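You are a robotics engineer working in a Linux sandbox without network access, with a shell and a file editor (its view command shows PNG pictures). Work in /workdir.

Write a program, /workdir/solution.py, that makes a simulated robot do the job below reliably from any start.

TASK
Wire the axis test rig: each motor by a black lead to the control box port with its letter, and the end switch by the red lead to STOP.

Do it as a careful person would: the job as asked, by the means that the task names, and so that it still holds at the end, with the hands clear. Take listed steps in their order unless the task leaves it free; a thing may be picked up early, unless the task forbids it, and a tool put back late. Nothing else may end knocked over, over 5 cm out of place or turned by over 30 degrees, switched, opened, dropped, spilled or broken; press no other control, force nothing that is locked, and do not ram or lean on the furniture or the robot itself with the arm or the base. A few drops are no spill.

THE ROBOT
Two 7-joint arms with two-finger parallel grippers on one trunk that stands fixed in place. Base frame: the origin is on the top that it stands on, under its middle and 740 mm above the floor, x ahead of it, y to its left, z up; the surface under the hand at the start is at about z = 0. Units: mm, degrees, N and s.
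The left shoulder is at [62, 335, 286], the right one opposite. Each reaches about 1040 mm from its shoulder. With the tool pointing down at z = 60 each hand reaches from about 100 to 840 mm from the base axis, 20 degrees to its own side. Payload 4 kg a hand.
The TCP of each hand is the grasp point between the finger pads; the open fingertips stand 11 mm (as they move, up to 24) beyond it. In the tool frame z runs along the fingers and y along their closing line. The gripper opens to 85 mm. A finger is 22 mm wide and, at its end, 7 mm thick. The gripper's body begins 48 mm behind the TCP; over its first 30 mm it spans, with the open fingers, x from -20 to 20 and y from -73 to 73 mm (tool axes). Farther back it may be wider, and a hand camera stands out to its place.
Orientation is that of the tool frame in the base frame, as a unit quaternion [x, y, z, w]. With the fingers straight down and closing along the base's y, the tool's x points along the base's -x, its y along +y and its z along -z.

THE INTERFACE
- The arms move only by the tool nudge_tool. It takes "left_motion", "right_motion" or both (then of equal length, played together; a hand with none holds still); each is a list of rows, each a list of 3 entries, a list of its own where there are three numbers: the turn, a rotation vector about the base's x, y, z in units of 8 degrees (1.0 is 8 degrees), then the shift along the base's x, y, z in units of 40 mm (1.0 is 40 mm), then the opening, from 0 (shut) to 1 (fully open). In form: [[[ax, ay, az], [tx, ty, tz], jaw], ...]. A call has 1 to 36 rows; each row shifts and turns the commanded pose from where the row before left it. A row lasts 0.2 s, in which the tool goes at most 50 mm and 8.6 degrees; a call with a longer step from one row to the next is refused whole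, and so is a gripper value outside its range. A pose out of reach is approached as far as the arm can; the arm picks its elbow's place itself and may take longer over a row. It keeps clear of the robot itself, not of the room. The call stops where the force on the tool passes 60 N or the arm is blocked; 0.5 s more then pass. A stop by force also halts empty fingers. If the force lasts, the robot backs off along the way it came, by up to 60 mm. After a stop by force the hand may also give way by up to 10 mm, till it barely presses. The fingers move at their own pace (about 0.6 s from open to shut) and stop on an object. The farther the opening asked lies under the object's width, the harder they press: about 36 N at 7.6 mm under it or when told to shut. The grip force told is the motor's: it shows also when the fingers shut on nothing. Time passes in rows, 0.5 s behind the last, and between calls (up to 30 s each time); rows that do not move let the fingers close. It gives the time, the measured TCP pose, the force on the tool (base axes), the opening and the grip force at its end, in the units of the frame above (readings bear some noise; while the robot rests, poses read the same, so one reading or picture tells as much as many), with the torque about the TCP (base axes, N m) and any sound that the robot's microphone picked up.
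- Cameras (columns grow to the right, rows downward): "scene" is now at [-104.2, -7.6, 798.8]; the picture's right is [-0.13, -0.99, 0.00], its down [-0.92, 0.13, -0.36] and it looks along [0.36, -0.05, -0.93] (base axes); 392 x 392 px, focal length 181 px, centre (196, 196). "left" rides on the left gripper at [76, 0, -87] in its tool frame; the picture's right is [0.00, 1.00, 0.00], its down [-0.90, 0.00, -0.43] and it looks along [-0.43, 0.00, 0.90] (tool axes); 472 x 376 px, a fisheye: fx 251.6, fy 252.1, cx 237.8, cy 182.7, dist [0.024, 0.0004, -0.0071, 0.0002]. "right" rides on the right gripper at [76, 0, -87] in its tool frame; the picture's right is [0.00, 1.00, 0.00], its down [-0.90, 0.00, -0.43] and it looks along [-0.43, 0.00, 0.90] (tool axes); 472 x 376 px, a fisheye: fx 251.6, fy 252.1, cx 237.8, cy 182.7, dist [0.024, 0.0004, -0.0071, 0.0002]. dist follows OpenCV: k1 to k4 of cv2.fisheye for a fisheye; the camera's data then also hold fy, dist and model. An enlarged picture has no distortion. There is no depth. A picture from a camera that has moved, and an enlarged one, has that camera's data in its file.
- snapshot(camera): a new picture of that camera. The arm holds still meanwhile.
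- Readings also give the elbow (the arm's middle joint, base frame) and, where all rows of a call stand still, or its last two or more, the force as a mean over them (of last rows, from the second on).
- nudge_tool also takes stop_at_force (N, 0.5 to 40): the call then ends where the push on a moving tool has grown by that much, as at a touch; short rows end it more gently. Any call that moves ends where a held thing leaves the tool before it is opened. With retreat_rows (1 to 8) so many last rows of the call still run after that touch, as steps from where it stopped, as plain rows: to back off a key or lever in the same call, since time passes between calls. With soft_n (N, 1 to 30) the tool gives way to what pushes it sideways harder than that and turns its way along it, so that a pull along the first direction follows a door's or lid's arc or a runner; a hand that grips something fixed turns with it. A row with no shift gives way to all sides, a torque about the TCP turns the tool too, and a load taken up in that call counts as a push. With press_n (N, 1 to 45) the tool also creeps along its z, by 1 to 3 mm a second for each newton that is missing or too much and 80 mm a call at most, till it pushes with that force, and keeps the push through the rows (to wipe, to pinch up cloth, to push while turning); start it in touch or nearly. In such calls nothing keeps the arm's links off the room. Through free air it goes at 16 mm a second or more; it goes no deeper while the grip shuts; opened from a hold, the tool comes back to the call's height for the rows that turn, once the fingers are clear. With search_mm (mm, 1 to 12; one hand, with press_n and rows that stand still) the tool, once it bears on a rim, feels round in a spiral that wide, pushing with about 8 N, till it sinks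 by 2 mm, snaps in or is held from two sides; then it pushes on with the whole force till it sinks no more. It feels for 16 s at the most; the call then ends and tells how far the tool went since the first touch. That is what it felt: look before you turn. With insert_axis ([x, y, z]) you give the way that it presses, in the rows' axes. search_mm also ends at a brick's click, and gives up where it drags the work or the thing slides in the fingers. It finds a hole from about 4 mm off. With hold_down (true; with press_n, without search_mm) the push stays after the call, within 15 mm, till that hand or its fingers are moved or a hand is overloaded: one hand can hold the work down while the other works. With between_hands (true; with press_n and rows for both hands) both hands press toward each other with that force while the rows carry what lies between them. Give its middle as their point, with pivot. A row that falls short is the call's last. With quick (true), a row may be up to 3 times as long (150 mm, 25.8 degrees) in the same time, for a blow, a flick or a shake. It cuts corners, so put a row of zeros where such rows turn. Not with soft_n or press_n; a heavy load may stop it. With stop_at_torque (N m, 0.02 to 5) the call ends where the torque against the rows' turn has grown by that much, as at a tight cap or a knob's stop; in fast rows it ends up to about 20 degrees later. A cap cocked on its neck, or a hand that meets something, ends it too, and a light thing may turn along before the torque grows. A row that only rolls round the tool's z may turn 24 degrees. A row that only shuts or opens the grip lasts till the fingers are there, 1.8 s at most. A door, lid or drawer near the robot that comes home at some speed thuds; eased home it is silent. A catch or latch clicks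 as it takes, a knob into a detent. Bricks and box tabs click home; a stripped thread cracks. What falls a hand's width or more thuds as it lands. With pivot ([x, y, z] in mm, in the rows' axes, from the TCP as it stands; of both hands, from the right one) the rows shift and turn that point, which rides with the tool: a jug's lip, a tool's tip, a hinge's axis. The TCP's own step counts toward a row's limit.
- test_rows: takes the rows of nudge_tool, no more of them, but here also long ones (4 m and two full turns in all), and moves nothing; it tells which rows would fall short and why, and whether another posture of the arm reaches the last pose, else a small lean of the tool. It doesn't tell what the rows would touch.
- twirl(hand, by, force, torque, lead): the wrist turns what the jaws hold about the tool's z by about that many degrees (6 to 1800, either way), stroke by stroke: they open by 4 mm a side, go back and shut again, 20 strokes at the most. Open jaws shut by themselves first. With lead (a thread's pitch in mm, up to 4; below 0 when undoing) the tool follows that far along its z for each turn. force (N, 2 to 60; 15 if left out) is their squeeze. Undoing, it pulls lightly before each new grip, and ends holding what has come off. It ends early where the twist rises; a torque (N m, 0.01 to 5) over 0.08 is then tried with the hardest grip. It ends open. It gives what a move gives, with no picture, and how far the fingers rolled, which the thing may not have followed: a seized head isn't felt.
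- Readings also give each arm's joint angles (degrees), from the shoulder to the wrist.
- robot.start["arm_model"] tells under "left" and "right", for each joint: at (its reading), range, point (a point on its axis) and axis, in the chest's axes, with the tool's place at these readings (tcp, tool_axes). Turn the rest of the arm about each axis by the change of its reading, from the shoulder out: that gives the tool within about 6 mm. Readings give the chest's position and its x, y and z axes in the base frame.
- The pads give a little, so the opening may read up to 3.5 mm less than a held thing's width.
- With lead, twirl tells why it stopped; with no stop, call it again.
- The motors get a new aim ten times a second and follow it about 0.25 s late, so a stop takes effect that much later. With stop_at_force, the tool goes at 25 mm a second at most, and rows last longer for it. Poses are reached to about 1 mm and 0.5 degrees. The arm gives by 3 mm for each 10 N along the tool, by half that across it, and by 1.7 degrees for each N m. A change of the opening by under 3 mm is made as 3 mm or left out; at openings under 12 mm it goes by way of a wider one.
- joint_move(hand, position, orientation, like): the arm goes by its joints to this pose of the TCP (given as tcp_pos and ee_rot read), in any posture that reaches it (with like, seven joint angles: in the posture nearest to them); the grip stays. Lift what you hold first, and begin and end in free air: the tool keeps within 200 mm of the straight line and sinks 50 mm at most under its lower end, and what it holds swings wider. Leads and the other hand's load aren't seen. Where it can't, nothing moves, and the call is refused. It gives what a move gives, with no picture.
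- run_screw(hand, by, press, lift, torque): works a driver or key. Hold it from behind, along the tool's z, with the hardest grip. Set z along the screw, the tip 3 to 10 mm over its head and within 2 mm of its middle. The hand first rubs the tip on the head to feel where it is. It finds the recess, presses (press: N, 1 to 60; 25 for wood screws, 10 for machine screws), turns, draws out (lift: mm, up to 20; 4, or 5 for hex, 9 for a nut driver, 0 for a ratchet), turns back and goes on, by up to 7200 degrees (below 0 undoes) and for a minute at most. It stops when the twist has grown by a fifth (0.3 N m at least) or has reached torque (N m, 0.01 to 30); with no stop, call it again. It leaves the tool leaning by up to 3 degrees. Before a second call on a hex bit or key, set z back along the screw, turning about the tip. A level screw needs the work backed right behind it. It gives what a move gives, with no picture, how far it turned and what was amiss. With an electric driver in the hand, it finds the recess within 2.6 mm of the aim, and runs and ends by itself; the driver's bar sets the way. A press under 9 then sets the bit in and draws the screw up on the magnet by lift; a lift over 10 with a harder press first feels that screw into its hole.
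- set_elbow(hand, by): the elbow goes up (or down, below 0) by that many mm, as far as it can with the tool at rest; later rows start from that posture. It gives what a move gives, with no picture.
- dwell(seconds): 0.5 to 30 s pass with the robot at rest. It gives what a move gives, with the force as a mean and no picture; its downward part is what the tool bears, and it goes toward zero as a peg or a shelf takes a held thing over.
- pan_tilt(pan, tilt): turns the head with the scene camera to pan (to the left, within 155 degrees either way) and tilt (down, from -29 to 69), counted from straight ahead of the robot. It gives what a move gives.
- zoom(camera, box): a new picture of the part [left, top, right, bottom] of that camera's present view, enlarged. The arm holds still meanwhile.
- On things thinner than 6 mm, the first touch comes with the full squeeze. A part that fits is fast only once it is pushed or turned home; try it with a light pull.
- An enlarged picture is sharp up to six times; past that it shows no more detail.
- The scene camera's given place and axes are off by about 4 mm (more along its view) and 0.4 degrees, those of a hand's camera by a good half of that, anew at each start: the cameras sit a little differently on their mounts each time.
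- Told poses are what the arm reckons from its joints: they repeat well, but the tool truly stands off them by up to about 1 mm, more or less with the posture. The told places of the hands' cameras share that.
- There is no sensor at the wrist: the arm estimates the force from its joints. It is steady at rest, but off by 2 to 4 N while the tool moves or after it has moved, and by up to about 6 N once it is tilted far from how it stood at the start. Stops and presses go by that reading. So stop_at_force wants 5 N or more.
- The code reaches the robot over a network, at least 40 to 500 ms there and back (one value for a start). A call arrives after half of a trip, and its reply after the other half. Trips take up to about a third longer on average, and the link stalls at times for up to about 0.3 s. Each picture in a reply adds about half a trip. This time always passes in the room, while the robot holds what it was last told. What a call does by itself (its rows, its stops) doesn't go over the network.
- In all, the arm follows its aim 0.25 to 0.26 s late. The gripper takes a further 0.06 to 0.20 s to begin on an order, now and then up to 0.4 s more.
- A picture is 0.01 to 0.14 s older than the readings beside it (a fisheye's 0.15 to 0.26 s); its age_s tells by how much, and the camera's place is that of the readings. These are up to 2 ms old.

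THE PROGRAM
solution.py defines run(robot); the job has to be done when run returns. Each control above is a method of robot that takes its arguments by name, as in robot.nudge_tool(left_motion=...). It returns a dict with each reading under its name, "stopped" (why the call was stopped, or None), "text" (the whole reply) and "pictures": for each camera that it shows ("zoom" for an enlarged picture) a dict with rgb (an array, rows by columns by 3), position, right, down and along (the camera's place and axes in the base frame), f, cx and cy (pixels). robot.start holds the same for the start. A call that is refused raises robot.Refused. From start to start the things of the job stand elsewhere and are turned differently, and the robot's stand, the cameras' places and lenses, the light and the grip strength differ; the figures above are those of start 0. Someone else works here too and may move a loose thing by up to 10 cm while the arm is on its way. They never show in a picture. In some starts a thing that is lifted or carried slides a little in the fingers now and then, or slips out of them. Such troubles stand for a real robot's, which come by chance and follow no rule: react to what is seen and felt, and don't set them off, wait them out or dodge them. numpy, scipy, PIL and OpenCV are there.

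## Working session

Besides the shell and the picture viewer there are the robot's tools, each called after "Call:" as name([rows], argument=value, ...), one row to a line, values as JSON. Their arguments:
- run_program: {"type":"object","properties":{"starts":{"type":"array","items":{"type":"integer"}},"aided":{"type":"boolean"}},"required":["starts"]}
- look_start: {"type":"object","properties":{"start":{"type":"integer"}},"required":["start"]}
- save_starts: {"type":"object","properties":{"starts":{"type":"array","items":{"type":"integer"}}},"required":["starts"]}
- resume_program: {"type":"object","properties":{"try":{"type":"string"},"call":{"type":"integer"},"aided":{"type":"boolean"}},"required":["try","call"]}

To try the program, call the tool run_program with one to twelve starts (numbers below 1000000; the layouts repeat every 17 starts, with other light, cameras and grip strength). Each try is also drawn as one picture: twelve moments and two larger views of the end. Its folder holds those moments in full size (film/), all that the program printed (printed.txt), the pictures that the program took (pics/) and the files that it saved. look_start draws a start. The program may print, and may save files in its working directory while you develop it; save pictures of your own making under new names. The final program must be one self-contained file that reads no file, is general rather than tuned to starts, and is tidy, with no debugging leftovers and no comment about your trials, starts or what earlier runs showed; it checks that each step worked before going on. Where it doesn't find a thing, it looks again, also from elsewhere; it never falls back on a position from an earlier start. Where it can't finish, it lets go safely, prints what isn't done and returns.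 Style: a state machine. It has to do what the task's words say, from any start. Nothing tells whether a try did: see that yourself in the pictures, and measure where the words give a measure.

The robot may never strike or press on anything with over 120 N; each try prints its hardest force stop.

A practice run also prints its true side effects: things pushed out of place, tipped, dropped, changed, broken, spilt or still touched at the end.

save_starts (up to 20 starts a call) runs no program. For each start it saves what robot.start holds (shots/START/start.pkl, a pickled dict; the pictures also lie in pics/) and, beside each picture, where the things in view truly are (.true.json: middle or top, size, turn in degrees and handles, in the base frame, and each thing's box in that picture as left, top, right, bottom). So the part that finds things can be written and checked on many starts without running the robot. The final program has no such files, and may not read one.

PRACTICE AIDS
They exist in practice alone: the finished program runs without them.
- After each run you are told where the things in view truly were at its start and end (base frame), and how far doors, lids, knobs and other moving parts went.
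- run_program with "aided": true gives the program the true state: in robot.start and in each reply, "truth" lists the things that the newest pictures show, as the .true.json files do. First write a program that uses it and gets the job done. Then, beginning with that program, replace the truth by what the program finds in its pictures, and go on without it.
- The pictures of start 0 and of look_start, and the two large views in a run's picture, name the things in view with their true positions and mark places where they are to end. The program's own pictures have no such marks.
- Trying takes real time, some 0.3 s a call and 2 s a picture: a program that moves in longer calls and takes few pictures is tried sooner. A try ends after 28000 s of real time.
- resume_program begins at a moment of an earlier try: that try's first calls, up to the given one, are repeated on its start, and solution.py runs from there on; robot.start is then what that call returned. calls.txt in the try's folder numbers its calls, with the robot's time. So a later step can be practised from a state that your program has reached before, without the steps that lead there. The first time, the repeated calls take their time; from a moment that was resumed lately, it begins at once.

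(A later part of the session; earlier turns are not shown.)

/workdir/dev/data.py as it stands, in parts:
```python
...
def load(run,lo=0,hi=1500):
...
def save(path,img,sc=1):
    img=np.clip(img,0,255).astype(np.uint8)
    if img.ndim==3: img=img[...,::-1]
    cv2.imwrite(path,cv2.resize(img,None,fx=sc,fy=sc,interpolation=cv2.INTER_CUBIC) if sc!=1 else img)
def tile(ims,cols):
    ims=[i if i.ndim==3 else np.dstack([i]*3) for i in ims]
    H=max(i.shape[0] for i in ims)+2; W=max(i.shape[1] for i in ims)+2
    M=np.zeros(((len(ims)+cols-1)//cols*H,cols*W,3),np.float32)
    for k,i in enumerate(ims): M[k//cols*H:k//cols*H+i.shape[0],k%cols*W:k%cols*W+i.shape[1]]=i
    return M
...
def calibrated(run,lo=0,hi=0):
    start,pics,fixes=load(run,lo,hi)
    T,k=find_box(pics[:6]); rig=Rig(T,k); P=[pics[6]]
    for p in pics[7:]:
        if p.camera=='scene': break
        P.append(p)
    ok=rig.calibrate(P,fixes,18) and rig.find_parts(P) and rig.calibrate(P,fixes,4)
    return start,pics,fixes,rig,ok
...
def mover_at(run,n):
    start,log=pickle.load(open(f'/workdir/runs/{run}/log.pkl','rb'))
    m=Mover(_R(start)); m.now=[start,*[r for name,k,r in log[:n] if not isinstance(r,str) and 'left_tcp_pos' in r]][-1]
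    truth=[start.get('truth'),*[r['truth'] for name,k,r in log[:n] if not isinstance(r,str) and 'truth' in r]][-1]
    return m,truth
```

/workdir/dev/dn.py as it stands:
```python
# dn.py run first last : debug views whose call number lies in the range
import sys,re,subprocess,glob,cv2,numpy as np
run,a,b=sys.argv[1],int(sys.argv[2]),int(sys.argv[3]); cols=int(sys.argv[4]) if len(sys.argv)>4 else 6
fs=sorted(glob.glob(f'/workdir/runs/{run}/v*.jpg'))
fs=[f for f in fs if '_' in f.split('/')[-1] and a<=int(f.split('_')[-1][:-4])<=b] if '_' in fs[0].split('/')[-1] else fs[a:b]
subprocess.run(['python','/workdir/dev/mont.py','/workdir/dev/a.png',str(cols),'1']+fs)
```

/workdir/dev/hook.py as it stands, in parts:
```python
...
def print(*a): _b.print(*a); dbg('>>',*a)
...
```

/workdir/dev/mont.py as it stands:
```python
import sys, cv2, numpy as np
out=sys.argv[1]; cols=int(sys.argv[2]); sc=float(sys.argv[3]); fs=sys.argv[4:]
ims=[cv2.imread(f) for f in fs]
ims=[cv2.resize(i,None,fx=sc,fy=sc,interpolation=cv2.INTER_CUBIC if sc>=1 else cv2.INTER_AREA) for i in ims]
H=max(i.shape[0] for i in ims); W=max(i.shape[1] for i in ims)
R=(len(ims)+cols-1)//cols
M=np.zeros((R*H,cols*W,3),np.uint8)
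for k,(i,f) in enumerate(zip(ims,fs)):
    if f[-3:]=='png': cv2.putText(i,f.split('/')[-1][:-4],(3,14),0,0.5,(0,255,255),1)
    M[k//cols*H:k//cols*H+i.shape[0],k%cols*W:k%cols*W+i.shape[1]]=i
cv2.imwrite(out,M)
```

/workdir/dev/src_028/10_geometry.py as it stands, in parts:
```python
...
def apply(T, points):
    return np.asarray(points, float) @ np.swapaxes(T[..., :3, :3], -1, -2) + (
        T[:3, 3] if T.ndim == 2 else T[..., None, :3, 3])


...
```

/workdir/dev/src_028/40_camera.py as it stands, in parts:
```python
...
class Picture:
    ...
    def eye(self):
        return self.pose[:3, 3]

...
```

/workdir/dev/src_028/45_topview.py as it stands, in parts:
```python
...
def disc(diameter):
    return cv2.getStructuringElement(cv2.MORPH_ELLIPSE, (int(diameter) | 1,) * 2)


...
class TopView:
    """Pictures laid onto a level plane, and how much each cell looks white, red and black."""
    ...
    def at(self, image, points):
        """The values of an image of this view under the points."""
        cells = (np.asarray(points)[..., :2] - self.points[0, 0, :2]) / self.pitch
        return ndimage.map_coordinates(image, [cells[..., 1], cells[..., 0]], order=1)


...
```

View /workdir/dev/a.png

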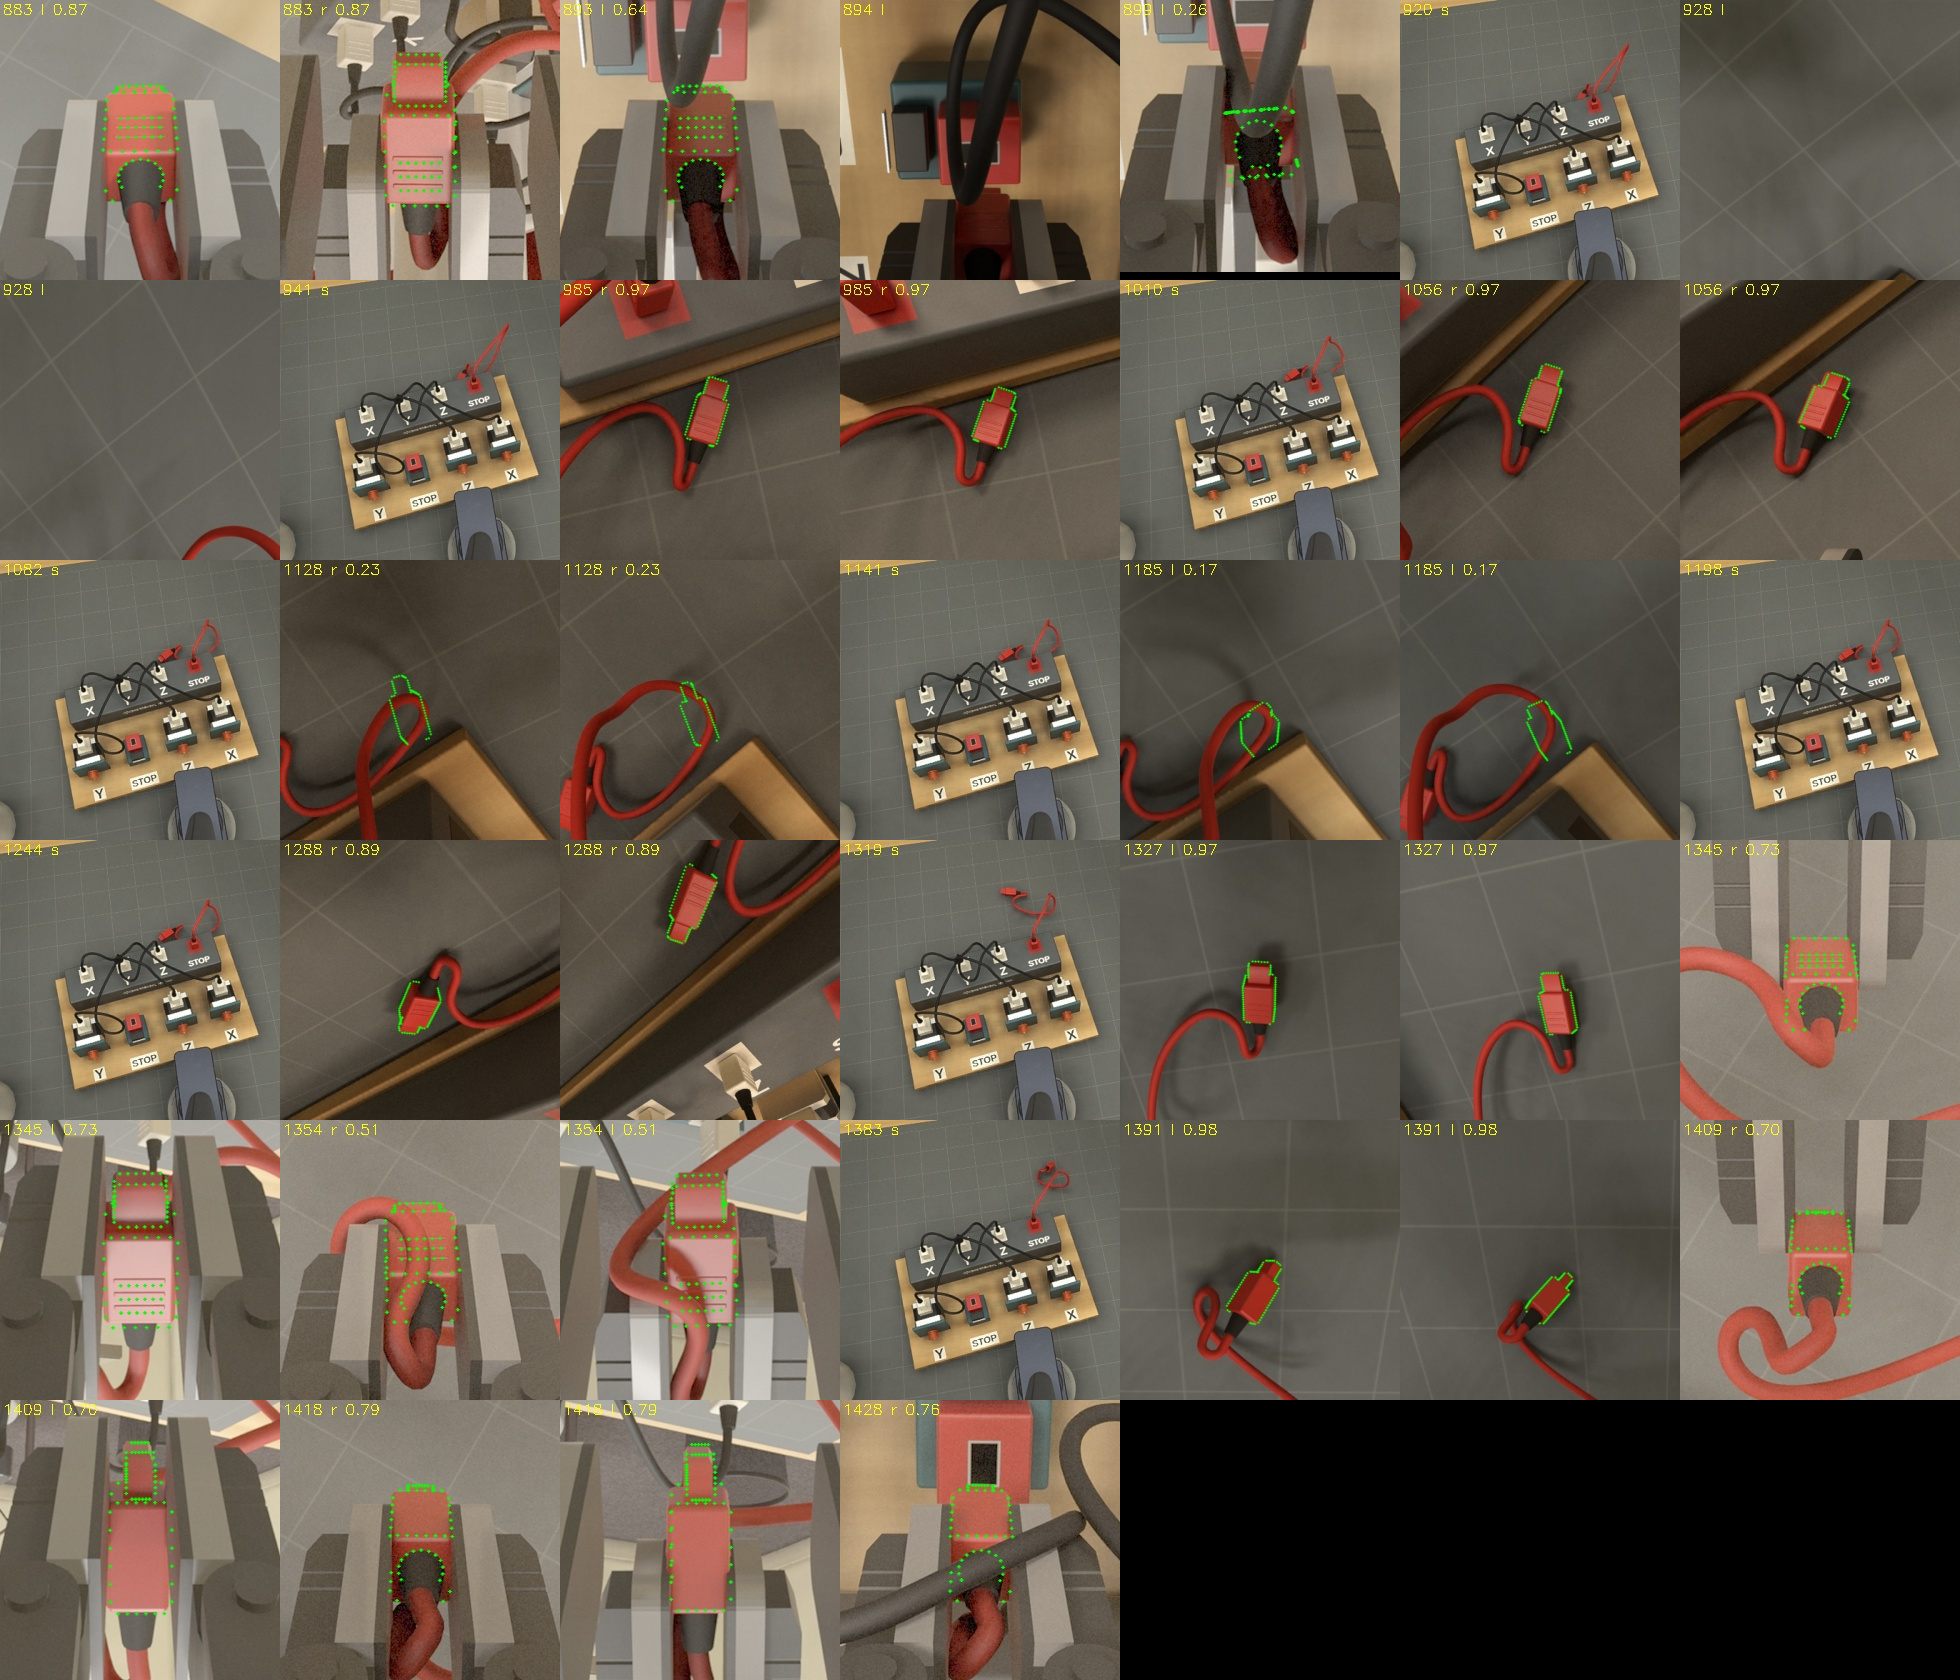

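```bash
cd /workdir; python dev/dn.py 028_start27 505 645 7; awk '/^  #515 /,/^  #568 /' runs/028_start27/debug.txt | grep -v -E "zoom|test |dwell" | cut -c1-170;  awk '/^  #1436 /,/^  #1489 /' runs/028_start24/debug.txt | grep -v -E "zoom|test |dwell" | cut -c1-200 | head -24
```

```text
  #516 nudge r {'stop_at_force': 9} t1159.0 p[519.5, 140.8, 417.7] F[-2.5, -2.1, -1.0] w16.0 q[38, 29, 21, 74, -67, 70, -90] 
HANG 160.0 true [array([  17.1,   -9.6, -160.5])]
STATE trail
  #518 nudge r {'stop_at_force': 9} t1184.7 p[409.7, 210.5, 53.8] F[-1.3, -1.9, -1.9] w16.0 q[45, 54, 8, 104, -112, 46, -30] 
STATE pinch
  #520 nudge l  t1190.2 p[398.3, 329.1, 165.2] F[1.7, 0.8, 1.0] w85.1 q[13, 15, 16, 119, -6, 47, 6] 
  #523 nudge l  t1193.7 p[398.1, 329.1, 165.6] F[1.5, 0.6, 0.7] w31.6 q[13, 15, 16, 119, -6, 47, 6] 
  #525 nudge l  t1195.8 p[428.1, 392.6, 92.7] F[0.7, -0.5, 0.2] w31.6 q[-3, 28, 10, 118, -8, 36, 38] 
  #527 nudge l {'stop_at_force': 9} t1198.8 p[427.6, 391.8, 44.9] F[-1.3, -1.2, 1.2] w31.6 q[-4, 34, 8, 120, -10, 26, 39] 
  #528 nudge l {'stop_at_force': 5} t1201.5 p[428.9, 392.0, 27.3] F[-0.3, -0.1, 3.3] w31.6 q[-5, 36, 7, 121, -10, 23, 39] ['stopped in row 10 (left hand): the force on th
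  #529 nudge l  t1202.9 p[428.0, 391.0, 28.0] F[-2.0, -1.9, 3.6] w3.1 q[-5, 36, 7, 121, -10, 24, 40] 
PINCH 3 2.659140388795019 [428. 391.  28.] 3.1
STATE pull
  #530 nudge r {'stop_at_force': 7} t1205.8 p[409.6, 185.6, 72.7] F[-1.5, 0.4, -1.5] w16.0 q[43, 50, 8, 108, -110, 47, -30] ['stopped in row 11 (right hand): the force on
PULLED 196.10893879250122 196.10893879250122
  #533 nudge r  t1208.9 p[411.6, 208.0, 64.2] F[-1.3, -2.5, -1.1] w16.0 q[45, 52, 8, 104, -110, 45, -32] 
  #534 nudge l  t1210.1 p[427.7, 389.0, 28.7] F[-1.3, -1.3, -1.0] w28.0 q[-4, 36, 7, 121, -10, 24, 39] 
  #536 nudge l {'stop_at_force': 9} t1213.6 p[428.1, 389.7, 88.5] F[0.0, 1.2, 0.7] w28.0 q[-3, 28, 9, 118, -8, 34, 37] 
  #538 nudge l {'stop_at_force': 6} t1221.9 p[428.0, 389.8, 265.0] F[-0.6, -0.9, 0.5] w28.0 q[-1, 11, 11, 102, -2, 67, 32] 
  #539 nudge l {'stop_at_force': 6} t1223.3 p[427.5, 389.6, 279.4] F[-0.4, -0.5, -0.3] w28.0 q[0, 10, 11, 100, -2, 69, 32] 
STATE pinch
  #541 nudge l  t1230.7 p[438.8, 389.4, 164.2] F[-0.1, -1.1, 0.7] w28.0 q[19, 23, 37, 112, -17, 51, -153] 
  #544 nudge l  t1234.3 p[438.6, 389.6, 164.7] F[-0.6, -1.0, 0.3] w31.9 q[19, 23, 37, 112, -17, 51, -153] 
  #546 nudge l  t1238.5 p[285.5, 513.2, 93.4] F[0.3, -0.5, -0.9] w31.9 q[-7, 24, 43, 133, -31, 33, -131] 
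  #548 nudge l {'stop_at_force': 9} t1241.6 p[285.6, 512.5, 43.3] F[0.2, 0.1, 0.7] w31.9 q[-16, 31, 31, 136, -43, 23, -120] 
  #549 nudge l {'stop_at_force': 5} t1244.1 p[285.5, 513.3, 28.4] F[-0.6, 0.7, 2.7] w31.9 q[-19, 33, 27, 136, -48, 19, -116] ['stopped in row 9 (left hand): the force on 
  #550 nudge l  t1245.5 p[285.3, 514.0, 29.5] F[-1.4, 0.5, 3.2] w2.5 q[-19, 33, 27, 136, -47, 19, -117] 
PINCH 3 2.9739918987118874 [285.3 514.   29.5] 2.5
STATE pull
  #551 nudge r {'stop_at_force': 7} t1253.5 p[412.2, 89.7, 143.7] F[-2.8, -2.2, -1.7] w16.0 q[34, 38, 11, 117, -96, 52, -33] 
  #552 nudge r {'stop_at_force': 7} t1261.2 p[411.6, -25.2, 220.5] F[-0.7, -2.1, -1.1] w16.0 q[23, 25, 18, 121, -76, 63, -41] 
PULLED 576.4610621767536 inf
  #555 nudge r  t1264.3 p[405.8, -3.3, 211.0] F[-1.7, -3.3, -2.7] w16.0 q[26, 26, 16, 121, -80, 60, -40] 
  #556 nudge l  t1265.5 p[285.6, 514.0, 28.2] F[-1.5, -1.1, 1.4] w28.3 q[-19, 34, 27, 136, -47, 20, -116] 
  #558 nudge l {'stop_at_force': 9} t1269.0 p[285.4, 513.8, 88.5] F[0.7, 0.2, 0.8] w28.3 q[-7, 25, 43, 133, -32, 32, -130] 
  #560 nudge l {'stop_at_force': 6} t1277.3 p[285.6, 513.7, 265.0] F[-0.9, -0.9, -1.0] w28.3 q[16, -1, 56, 115, 1, 65, -165] 
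  #561 nudge l {'stop_at_force': 6} t1278.7 p[285.7, 513.6, 279.5] F[-0.5, -1.9, 0.1] w28.3 q[16, -2, 55, 113, 2, 68, -166] 
  #563 nudge l  t1280.6 p[380.2, 499.8, 339.7] F[-0.9, 1.2, 0.5] w28.3 q[16, 9, 51, 94, -6, 81, -143] 
  #564 nudge l  t1282.2 p[380.1, 499.8, 339.6] F[-0.4, 1.3, 0.4] w85.1 q[16, 9, 51, 94, -7, 80, -144] 
  #566 nudge r {'stop_at_force': 9} t1292.2 p[405.9, 97.3, 410.5] F[-0.6, -2.6, -1.4] w16.0 q[39, 13, 14, 96, -60, 60, -89] 
STATE lay_down
  #568 nudge r {'stop_at_force': 6} t1293.7 p[406.0, 97.1, 410.3] F[-0.5, -2.4, -1.7] w16.0 q[39, 13, 14, 96, -60, 60, -89] 
  #1436 nudge r  t3492.5 p[148.2, 85.1, 86.2] F[0.0, 1.6, 3.2] w10.8 q[33, 60, -74, 104, 57, 66, 62] 
STATE release
  #1437 nudge r  t3494.0 p[148.1, 84.0, 85.1] F[0.6, -0.5, 0.1] w27.5 q[33, 60, -74, 104, 56, 66, 63] 
  #1438 nudge r {'stop_at_force': 7} t3497.6 p[119.2, 80.5, 107.9] F[2.5, -1.0, -0.1] w27.5 q[36, 57, -75, 105, 54, 67, 60] ['stopped in row 13 (right hand): the force on the tool changed by as mu']
  #1440 nudge r {'stop_at_force': 6} t3501.1 p[120.0, 81.1, 140.0] F[3.1, -0.8, -1.6] w27.5 q[35, 55, -78, 103, 50, 70, 62] ['stopped in row 9 (right hand): the force on the tool changed by as muc']
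SNAG [ 3.1 -0.8 -1.6]
  #1441 nudge r  t3502.8 p[119.3, 82.1, 109.9] F[1.7, -0.2, 0.7] w27.5 q[36, 57, -75, 104, 53, 66, 60] 
  #1442 nudge r {'stop_at_force': 7} t3505.0 p[123.8, 79.2, 109.8] F[2.0, -1.8, -1.5] w27.2 q[37, 52, -68, 105, 47, 62, 34] ['stopped in row 6 (right hand): the force on the tool changed by as muc']
  #1443 nudge r {'stop_at_force': 7} t3506.8 p[121.6, 79.7, 109.2] F[3.4, -1.2, 0.0] w27.2 q[38, 51, -68, 105, 47, 61, 34] ['stopped in row 2 (right hand): the force on the tool changed by as muc']
  #1445 nudge r {'stop_at_force': 6} t3509.7 p[123.6, 77.6, 128.7] F[2.5, -1.0, -0.5] w27.2 q[37, 50, -69, 104, 45, 64, 35] ['stopped in row 6 (right hand): the force on the tool changed by as muc']
SNAG [ 2.5 -1.  -0.5]
  #1446 nudge r  t3511.4 p[122.6, 78.0, 99.2] F[1.9, 0.6, -0.2] w27.2 q[38, 52, -66, 106, 48, 60, 34] 
  #1447 nudge r {'stop_at_force': 7} t3513.5 p[124.8, 78.6, 100.0] F[1.8, 1.1, 1.3] w27.5 q[49, 70, -61, 70, 32, 98, 51] 
  #1448 nudge r {'stop_at_force': 7} t3515.3 p[121.0, 79.1, 99.6] F[4.0, -0.1, 0.1] w27.2 q[50, 70, -62, 70, 32, 98, 50] ['stopped in row 2 (right hand): the force on the tool changed by as muc']
  #1450 nudge r {'stop_at_force': 6} t3517.8 p[119.3, 75.4, 108.9] F[3.3, -0.9, -0.8] w27.5 q[50, 70, -62, 70, 31, 100, 50] ['stopped in row 5 (right hand): the force on the tool changed by as muc']
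SNAG [ 3.3 -0.9 -0.8]
  #1451 nudge r  t3519.6 p[119.3, 79.5, 88.1] F[4.0, -2.8, 17.3] w27.5 q[49, 70, -61, 72, 33, 95, 50] 
  #1452 nudge r {'stop_at_force': 7} t3521.1 p[123.0, 78.7, 88.6] F[3.4, -1.8, 1.7] w27.5 q[48, 70, -62, 73, 34, 94, 54] ['stopped in row 2 (right hand): the force on the tool changed by as muc']
  #1453 nudge r {'stop_at_force': 7} t3522.9 p[122.7, 78.5, 88.6] F[4.7, -0.2, 2.0] w27.5 q[48, 70, -62, 73, 33, 94, 54] ['stopped in row 2 (right hand): the force on the tool changed by as muc']
  #1455 nudge r {'stop_at_force': 6} t3525.4 p[119.7, 78.1, 98.0] F[3.2, -1.4, -0.7] w27.5 q[49, 69, -62, 72, 32, 96, 54] ['stopped in row 4 (right hand): the force on the tool changed by as muc']
SNAG [ 3.2 -1.4 -0.7]
  #1456 nudge r  t3527.2 p[119.6, 81.6, 81.8] F[5.7, -8.5, 30.5] w27.5 q[47, 69, -62, 77, 34, 90, 54] 
  #1457 nudge r {'stop_at_force': 7} t3529.1 p[118.3, 82.0, 66.1] F[2.0, -1.6, 1.3] w27.2 q[42, 61, -63, 95, 42, 68, 45] ['stopped in row 4 (right hand): the force on the tool changed by as muc']
  #1458 nudge r {'stop_at_force': 7} t3531.0 p[114.7, 83.3, 67.3] F[3.0, -0.8, 1.3] w27.2 q[42, 61, -63, 95, 42, 68, 44] ['stopped in row 3 (right hand): the force on the tool changed by as muc']
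```

View /workdir/dev/a.png

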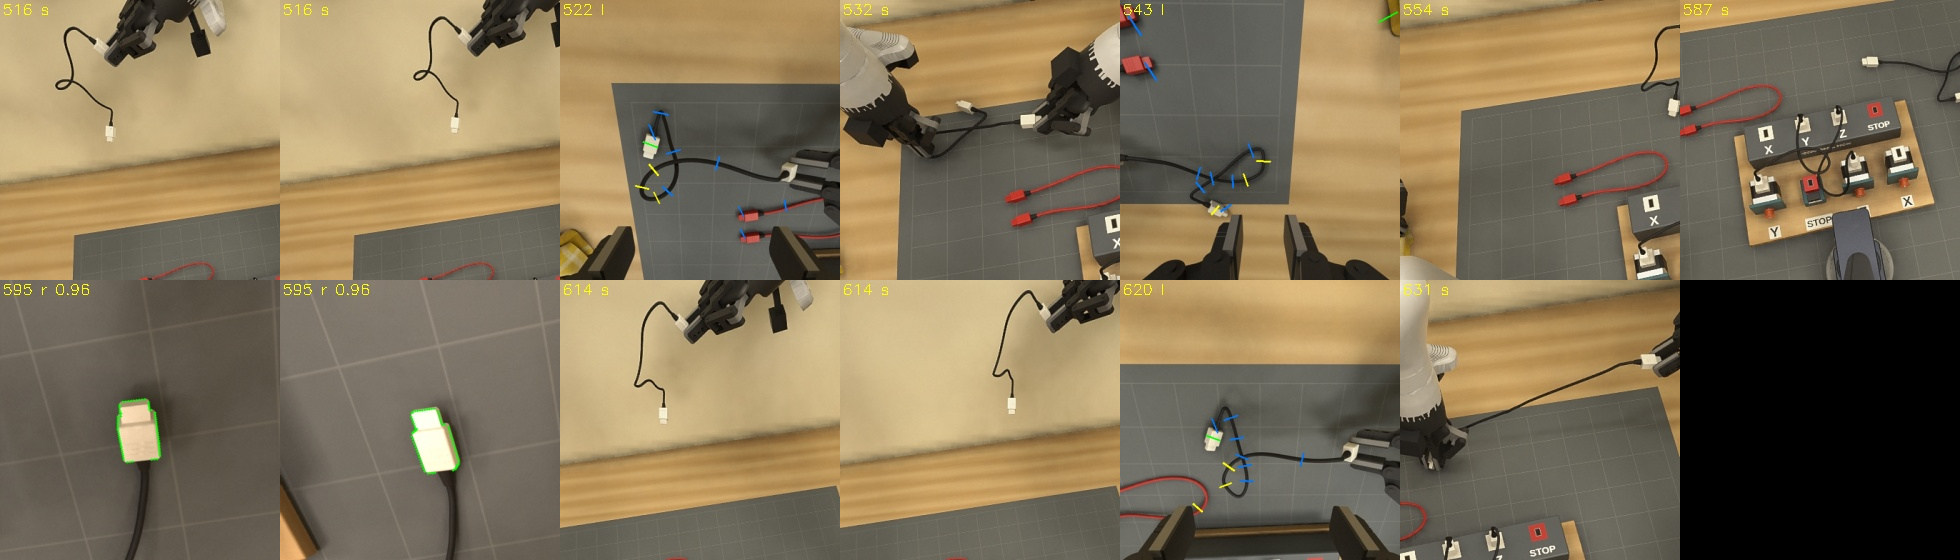

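```bash
cd /workdir; grep -H "^SNAG" runs/02[0-8]_*/debug.txt | sed 's/runs.//; s/.debug.txt//' | cut -c1-70; grep -h "^>>" runs/02[018]_*/debug.txt | sed -E 's/(left|right)//g; s/[0-9.]+//g' | cut -c1-110 | sort | uniq -c | sort -rn; for s in 18 19 29; do grep -B3 "^>> pick_up: the .* arm did not" runs/028_start$s/debug.txt | cut -c1-260; done
```

```text
020_start2:SNAG [ 0.6 -0.4 -1.4]
021_start0:SNAG [-1.7  1.2 -3.9]
021_start12:SNAG [ 0.3  3.8 -2.8]
021_start12:SNAG [-0.1  1.2 -2.2]
021_start12:SNAG [ 0.9  1.6 -1.7]
021_start12:SNAG [ 1.5  3.7 -0.9]
021_start12:SNAG [-3.7  6.2 -2. ]
021_start14:SNAG [-2.4 -1.  -0.5]
021_start14:SNAG [-1.5 -1.2  4.1]
021_start15:SNAG [ 1.4 -1.  -2.2]
021_start15:SNAG [ 4.2 -1.7 -2.6]
021_start15:SNAG [ 0.4  4.2 -2.9]
021_start15:SNAG [-0.1  3.8 -1.1]
021_start15:SNAG [-1.   4.3 -3.4]
028_start18:SNAG [ 1.2 -4.4 -0.2]
028_start18:SNAG [-1.1  0.1  1. ]
028_start19:SNAG [ 2.6  0.  -2.1]
028_start19:SNAG [1.9 0.2 0.3]
028_start19:SNAG [ 0.3 -0.6  2.2]
028_start19:SNAG [-1.3  5.7 -1.7]
028_start19:SNAG [-1.1  3.9 -1.3]
028_start19:SNAG [-2.6  1.9 -2.1]
028_start20:SNAG [ 0.5 -1.2 -0.2]
028_start24:SNAG [ 3.1 -0.8 -1.6]
028_start24:SNAG [ 2.5 -1.  -0.5]
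028_start24:SNAG [ 3.3 -0.9 -0.8]
028_start24:SNAG [ 3.2 -1.4 -0.7]
028_start24:SNAG [ 3.5 -1.4 -1.6]
028_start24:SNAG [ 4.4 -0.1 -2.6]
028_start24:SNAG [ 2.5 -1.6 -2.6]
028_start27:SNAG [ 1.5  0.  -4.1]
028_start27:SNAG [ 2.6 -3.9 -1.4]
028_start27:SNAG [ 2.  -2.9  0.4]
028_start27:SNAG [-0.9 -0.6 -2.2]
     32 >> measure: the plug's outline is unclear
     27 >> cpu  calls 
     25 >> insert: the plug does not go in
     18 >> hand_over: the plug has slid too far in the fingers
     17 >> lay_down: there is no place that the  arm can get to
     15 >> All leads are wired
     14 >> lay_down: the  arm did not arrive (stopped in row  ( hand): the force on the tool changed by as much as was
     12 >> Not done:  plugs are not in their sockets
     11 >> choose: no white plug is to be had
      9 >> hand_over: the plug is not to be made out in the fingers
      5 >> carry: the arm can't take the plug to the socket
      5 >> A plug has come out of its socket
      4 >> pick_up: the plug has been moved
      4 >> pick_up: the fingers closed to  mm, not on the plug alone
      3 >> trail: the far plug of a crumpled lead is not to be had
      3 >> present: the hands can't meet
      3 >> pick_up: the fingers came down on something
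      3 >> pick_up: the  arm did not arrive (stopped in row  ( hand): the held thing  the tool; the commanded pose is 
      3 >> measure: the plug lies awkwardly for this hand
      3 >> insert: the  arm did not arrive (out of reach)
      2 >> unplug: the  arm did not arrive (out of reach)
      2 >> trail: there is no place that the  arm can get to
      2 >> pick_up: the arm can't get down to the plug
      2 >> measure: the plug is not where it was seen
      2 >> hand_over: no way for the  arm: it found no way there; nothing moved
      2 >> carry: the  arm did not arrive (stopped in row  ( hand): the force on the tool changed by as much as was as
      2 >> aim_plug: the plug is not to be made out in the fingers
      1 >> the  arm did not arrive (stopped in row  ( hand): the held thing  the tool; the commanded pose is now the m
      1 >> release: the  hand is caught in a cord
      1 >> pull: the plug slipped out of the fingers
      1 >> measure: no way for the  arm: it found no way there; nothing moved
      1 >> lay_down: the  arm did not arrive (out of reach)
      1 >> hand_over: the  arm did not arrive (out of reach)
      1 >> choose: no red plug is to be had
  #74 nudge l {'stop_at_force': 9} t112.5 p[361.7, 511.2, 24.8] F[-0.7, 0.6, 1.9] w24.8 q[-24, 35, 7, 125, -8, 20, -154] 
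  #75 nudge l  t114.0 p[361.7, 511.1, 25.0] F[-0.6, 0.5, 2.3] w15.9 q[-24, 35, 7, 125, -8, 20, -154] 
  #76 nudge l {'stop_at_force': 9} t116.0 p[362.3, 510.4, 59.7] F[-1.6, -0.2, 0.3] w0.0 q[-22, 30, 10, 124, -8, 27, -155] ['stopped in row 2 (left hand): the held thing left the tool; the comman']
>> pick_up: the left arm did not arrive (stopped in row 2 (left hand): the held thing left the tool; the commanded pose is now the measured one)
  #797 nudge l {'stop_at_force': 9} t1757.6 p[237.0, 93.7, 27.7] F[-0.2, -0.8, 1.5] w22.1 q[23, 36, -18, 135, -23, 14, -151] 
  #798 nudge l  t1759.0 p[237.5, 93.8, 27.5] F[0.4, -0.8, 1.3] w12.7 q[24, 36, -18, 135, -23, 14, -151] 
  #799 nudge l {'stop_at_force': 9} t1763.1 p[251.1, 107.5, 105.9] F[0.4, -1.8, 0.3] w0.0 q[21, 21, -15, 131, -19, 32, -155] ['stopped in row 4 (left hand): the held thing left the tool; the comman']
>> pick_up: the left arm did not arrive (stopped in row 4 (left hand): the held thing left the tool; the commanded pose is now the measured one)
  #547 nudge l {'stop_at_force': 9} t1023.1 p[396.8, 120.4, 25.7] F[-1.0, 0.5, -0.4] w21.4 q[50, 40, 26, 116, -31, 32, -95] 
  #548 nudge l  t1024.1 p[397.0, 120.4, 25.8] F[0.0, 0.8, 0.2] w13.3 q[50, 40, 26, 115, -31, 32, -95] 
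  #549 nudge l {'stop_at_force': 9} t1028.6 p[398.0, 120.2, 125.9] F[-0.2, -0.9, -0.9] w0.0 q[57, 29, 34, 111, -21, 47, -103] ['heard: thud', 'stopped in row 5 (left hand): the held thing left the tool; the comman']
>> pick_up: the left arm did not arrive (stopped in row 5 (left hand): the held thing left the tool; the commanded pose is now the measured one)
```

```bash
cd /workdir; cat > dev/t31.py <<'EOF'
exec(open('/workdir/dev/data.py').read())
run,lo,hi,col=sys.argv[1],int(sys.argv[2]),int(sys.argv[3]),sys.argv[4]
start,pics,fixes,rig,ok=calibrated(run,lo,hi)
P0=[pics[6]]
for p in pics[7:]:
    if p.camera=='scene': break
    P0.append(p)
P=[p for p in pics if lo<=p.n<=hi]
print([(p.n,p.camera) for p in P])
m,truth=mover_at(run,hi)
print([(t['name'],apply(inv(rig.pose),t['centre']).round()) for t in truth if t['name'].endswith('plug')])
save('dev/a.png',tile([cv2.resize(p.rgb,(380,380),interpolation=cv2.INTER_AREA) for p in P+P0[:1]],5))
for p in P+P0: p.raw=p.m=None
pickle.dump((P0,P,rig,truth),open(f'dev/f_{run}_{lo}.pkl','wb'))
EOF
timeout 300 python dev/t31.py 028_start26 539 574 white
```

```text
[(539, 'scene'), (543, 'left'), (547, 'left'), (551, 'left'), (554, 'left'), (560, 'right'), (564, 'right'), (568, 'right'), (572, 'right')]
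[('motor plug', array([-109.,  -19.,   78.])), ('motor plug', array([-30.,  67.,  66.])), ('motor plug', array([-88.,  67.,  66.])), ('motor plug', array([-52.,  42.,  69.])), ('motor plug', array([ 36., -19.,  78.])), ('motor plug', array([30., 66., 66.])), ('switch plug', array([ -1., 208.,   5.])), ('switch plug', array([ 23., 241.,   5.]))]
```

View /workdir/dev/a.png

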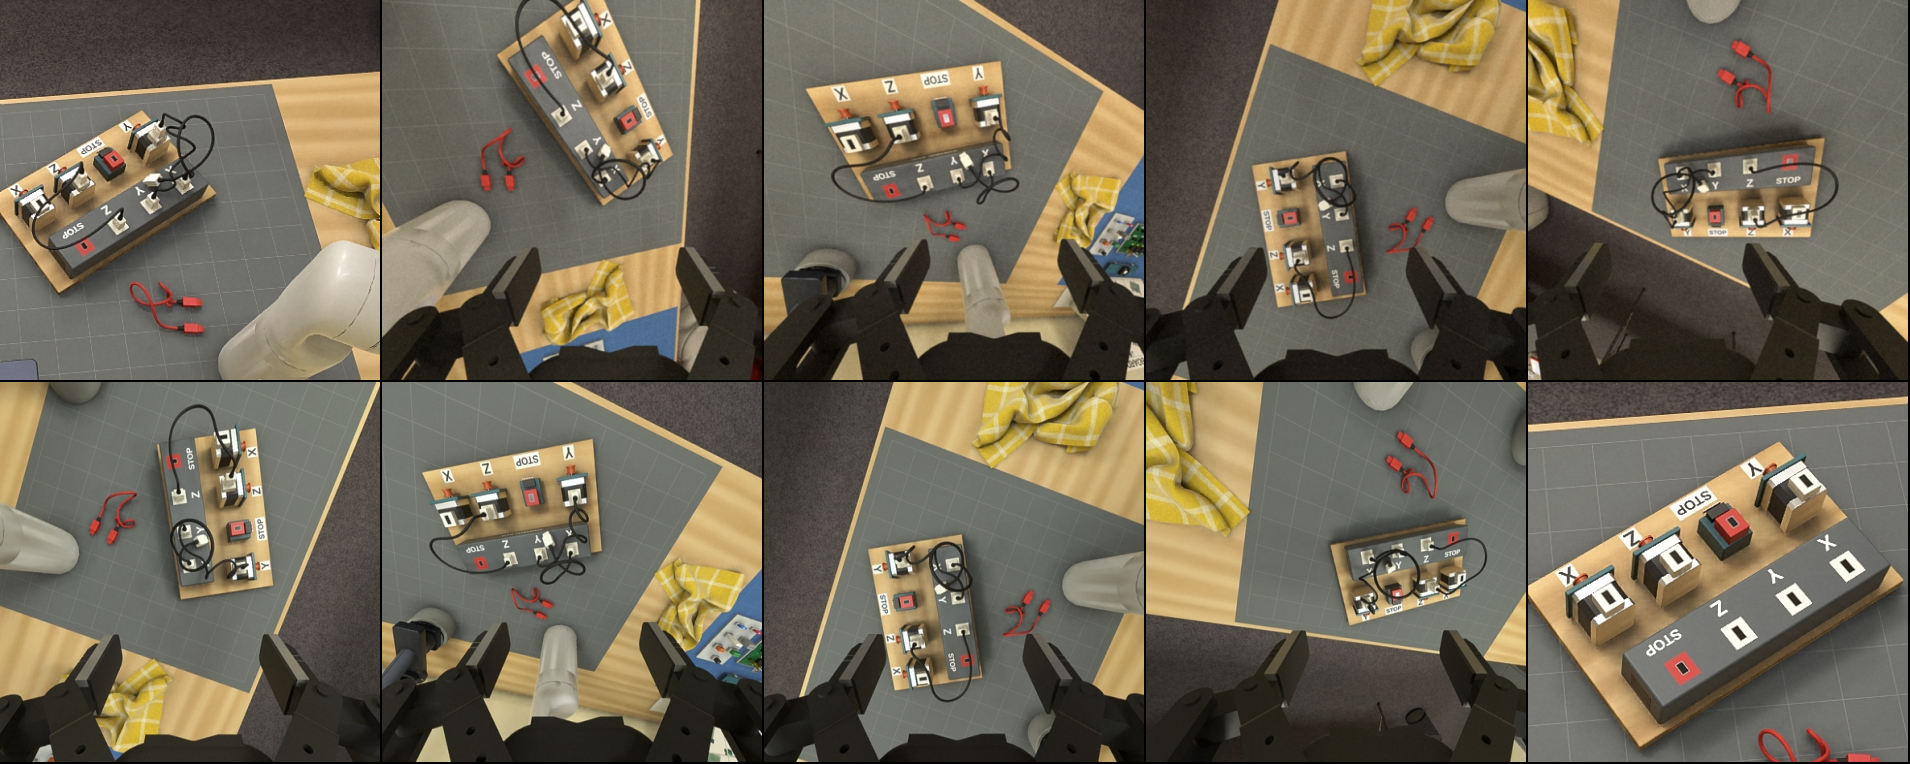

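```bash
cd /workdir; cat > dev/t32.py <<'EOF'
exec(open('/workdir/dev/data.py').read())
CELL=3.0
def hull(pictures,colour,T):
    spots=apply(T,np.moveaxis(np.mgrid[-240:241:CELL,-180:241:CELL,3:112:CELL],0,-1))
    total,count=np.zeros((2,)+spots.shape[:3],np.float32)
    for p in pictures:
        view=TopView([p],apply(T,(0,30,50)),(320,320),1.5)
        marks=cv2.morphologyEx(view.marks[colour],cv2.MORPH_OPEN,disc(5/view.pitch))
        rays=spots-p.eye
        on=p.eye+rays*((50-p.eye[2])/rays[...,2:])
        seen=view.at(np.float32(view.seen),on)
        total+=seen*view.at(marks,on); count+=seen
    return total/(count+1),spots
P0,P,rig,truth=pickle.load(open(sys.argv[1],'rb')); col=sys.argv[2]
t0=time.time()
h0,spots=hull(P0,col,rig.pose); h,_=hull(P,col,rig.pose); print(time.time()-t0)
s=ndimage.uniform_filter(h,3); s0=ndimage.maximum_filter(ndimage.uniform_filter(h0,3),3)
new=s-s0
pk=np.argwhere((new>=ndimage.maximum_filter(new,9))&(new>0.2))
pk=sorted(pk,key=lambda k:-new[tuple(k)])
for k in pk[:14]: k=tuple(k); print(apply(inv(rig.pose),spots[k]).round(),round(new[k],2),round(s[k],2),round(s0[k],2))
print([(t['name'],apply(inv(rig.pose),t['centre']).round()) for t in truth if t['name'].endswith('plug')])
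save('dev/a.png',tile([255*x.max(2).T for x in (s,s0,new)]+[255*x.max(1).T[::-1] for x in (s,s0,new)],3),3)
EOF
timeout 300 python dev/t32.py dev/f_028_start26_539.pkl white
```

```text
3.1050474643707275
[-51.  36.  66.] 0.89 0.89 0.0
[-93.  66.  90.] 0.43 0.48 0.05
[240. 228.  66.] 0.42 0.42 0.0
[-48. -57.  72.] 0.4 0.44 0.04
[-87.  60.   3.] 0.39 0.39 0.0
[-105.  -57.    3.] 0.36 0.37 0.0
[-18.  69.   9.] 0.36 0.41 0.05
[ 12.  60. 111.] 0.33 0.33 0.0
[-114.  -36.    3.] 0.32 0.63 0.31
[-114.  -27.  105.] 0.32 0.33 0.0
[-99. -12. 111.] 0.32 0.41 0.1
[75. 39. 60.] 0.31 0.67 0.36
[-102.  -21.    3.] 0.31 0.31 0.01
[-57.  81.  57.] 0.3 0.3 0.0
[('motor plug', array([-109.,  -19.,   78.])), ('motor plug', array([-30.,  67.,  66.])), ('motor plug', array([-88.,  67.,  66.])), ('motor plug', array([-52.,  42.,  69.])), ('motor plug', array([ 36., -19.,  78.])), ('motor plug', array([30., 66., 66.])), ('switch plug', array([ -1., 208.,   5.])), ('switch plug', array([ 23., 241.,   5.]))]
```

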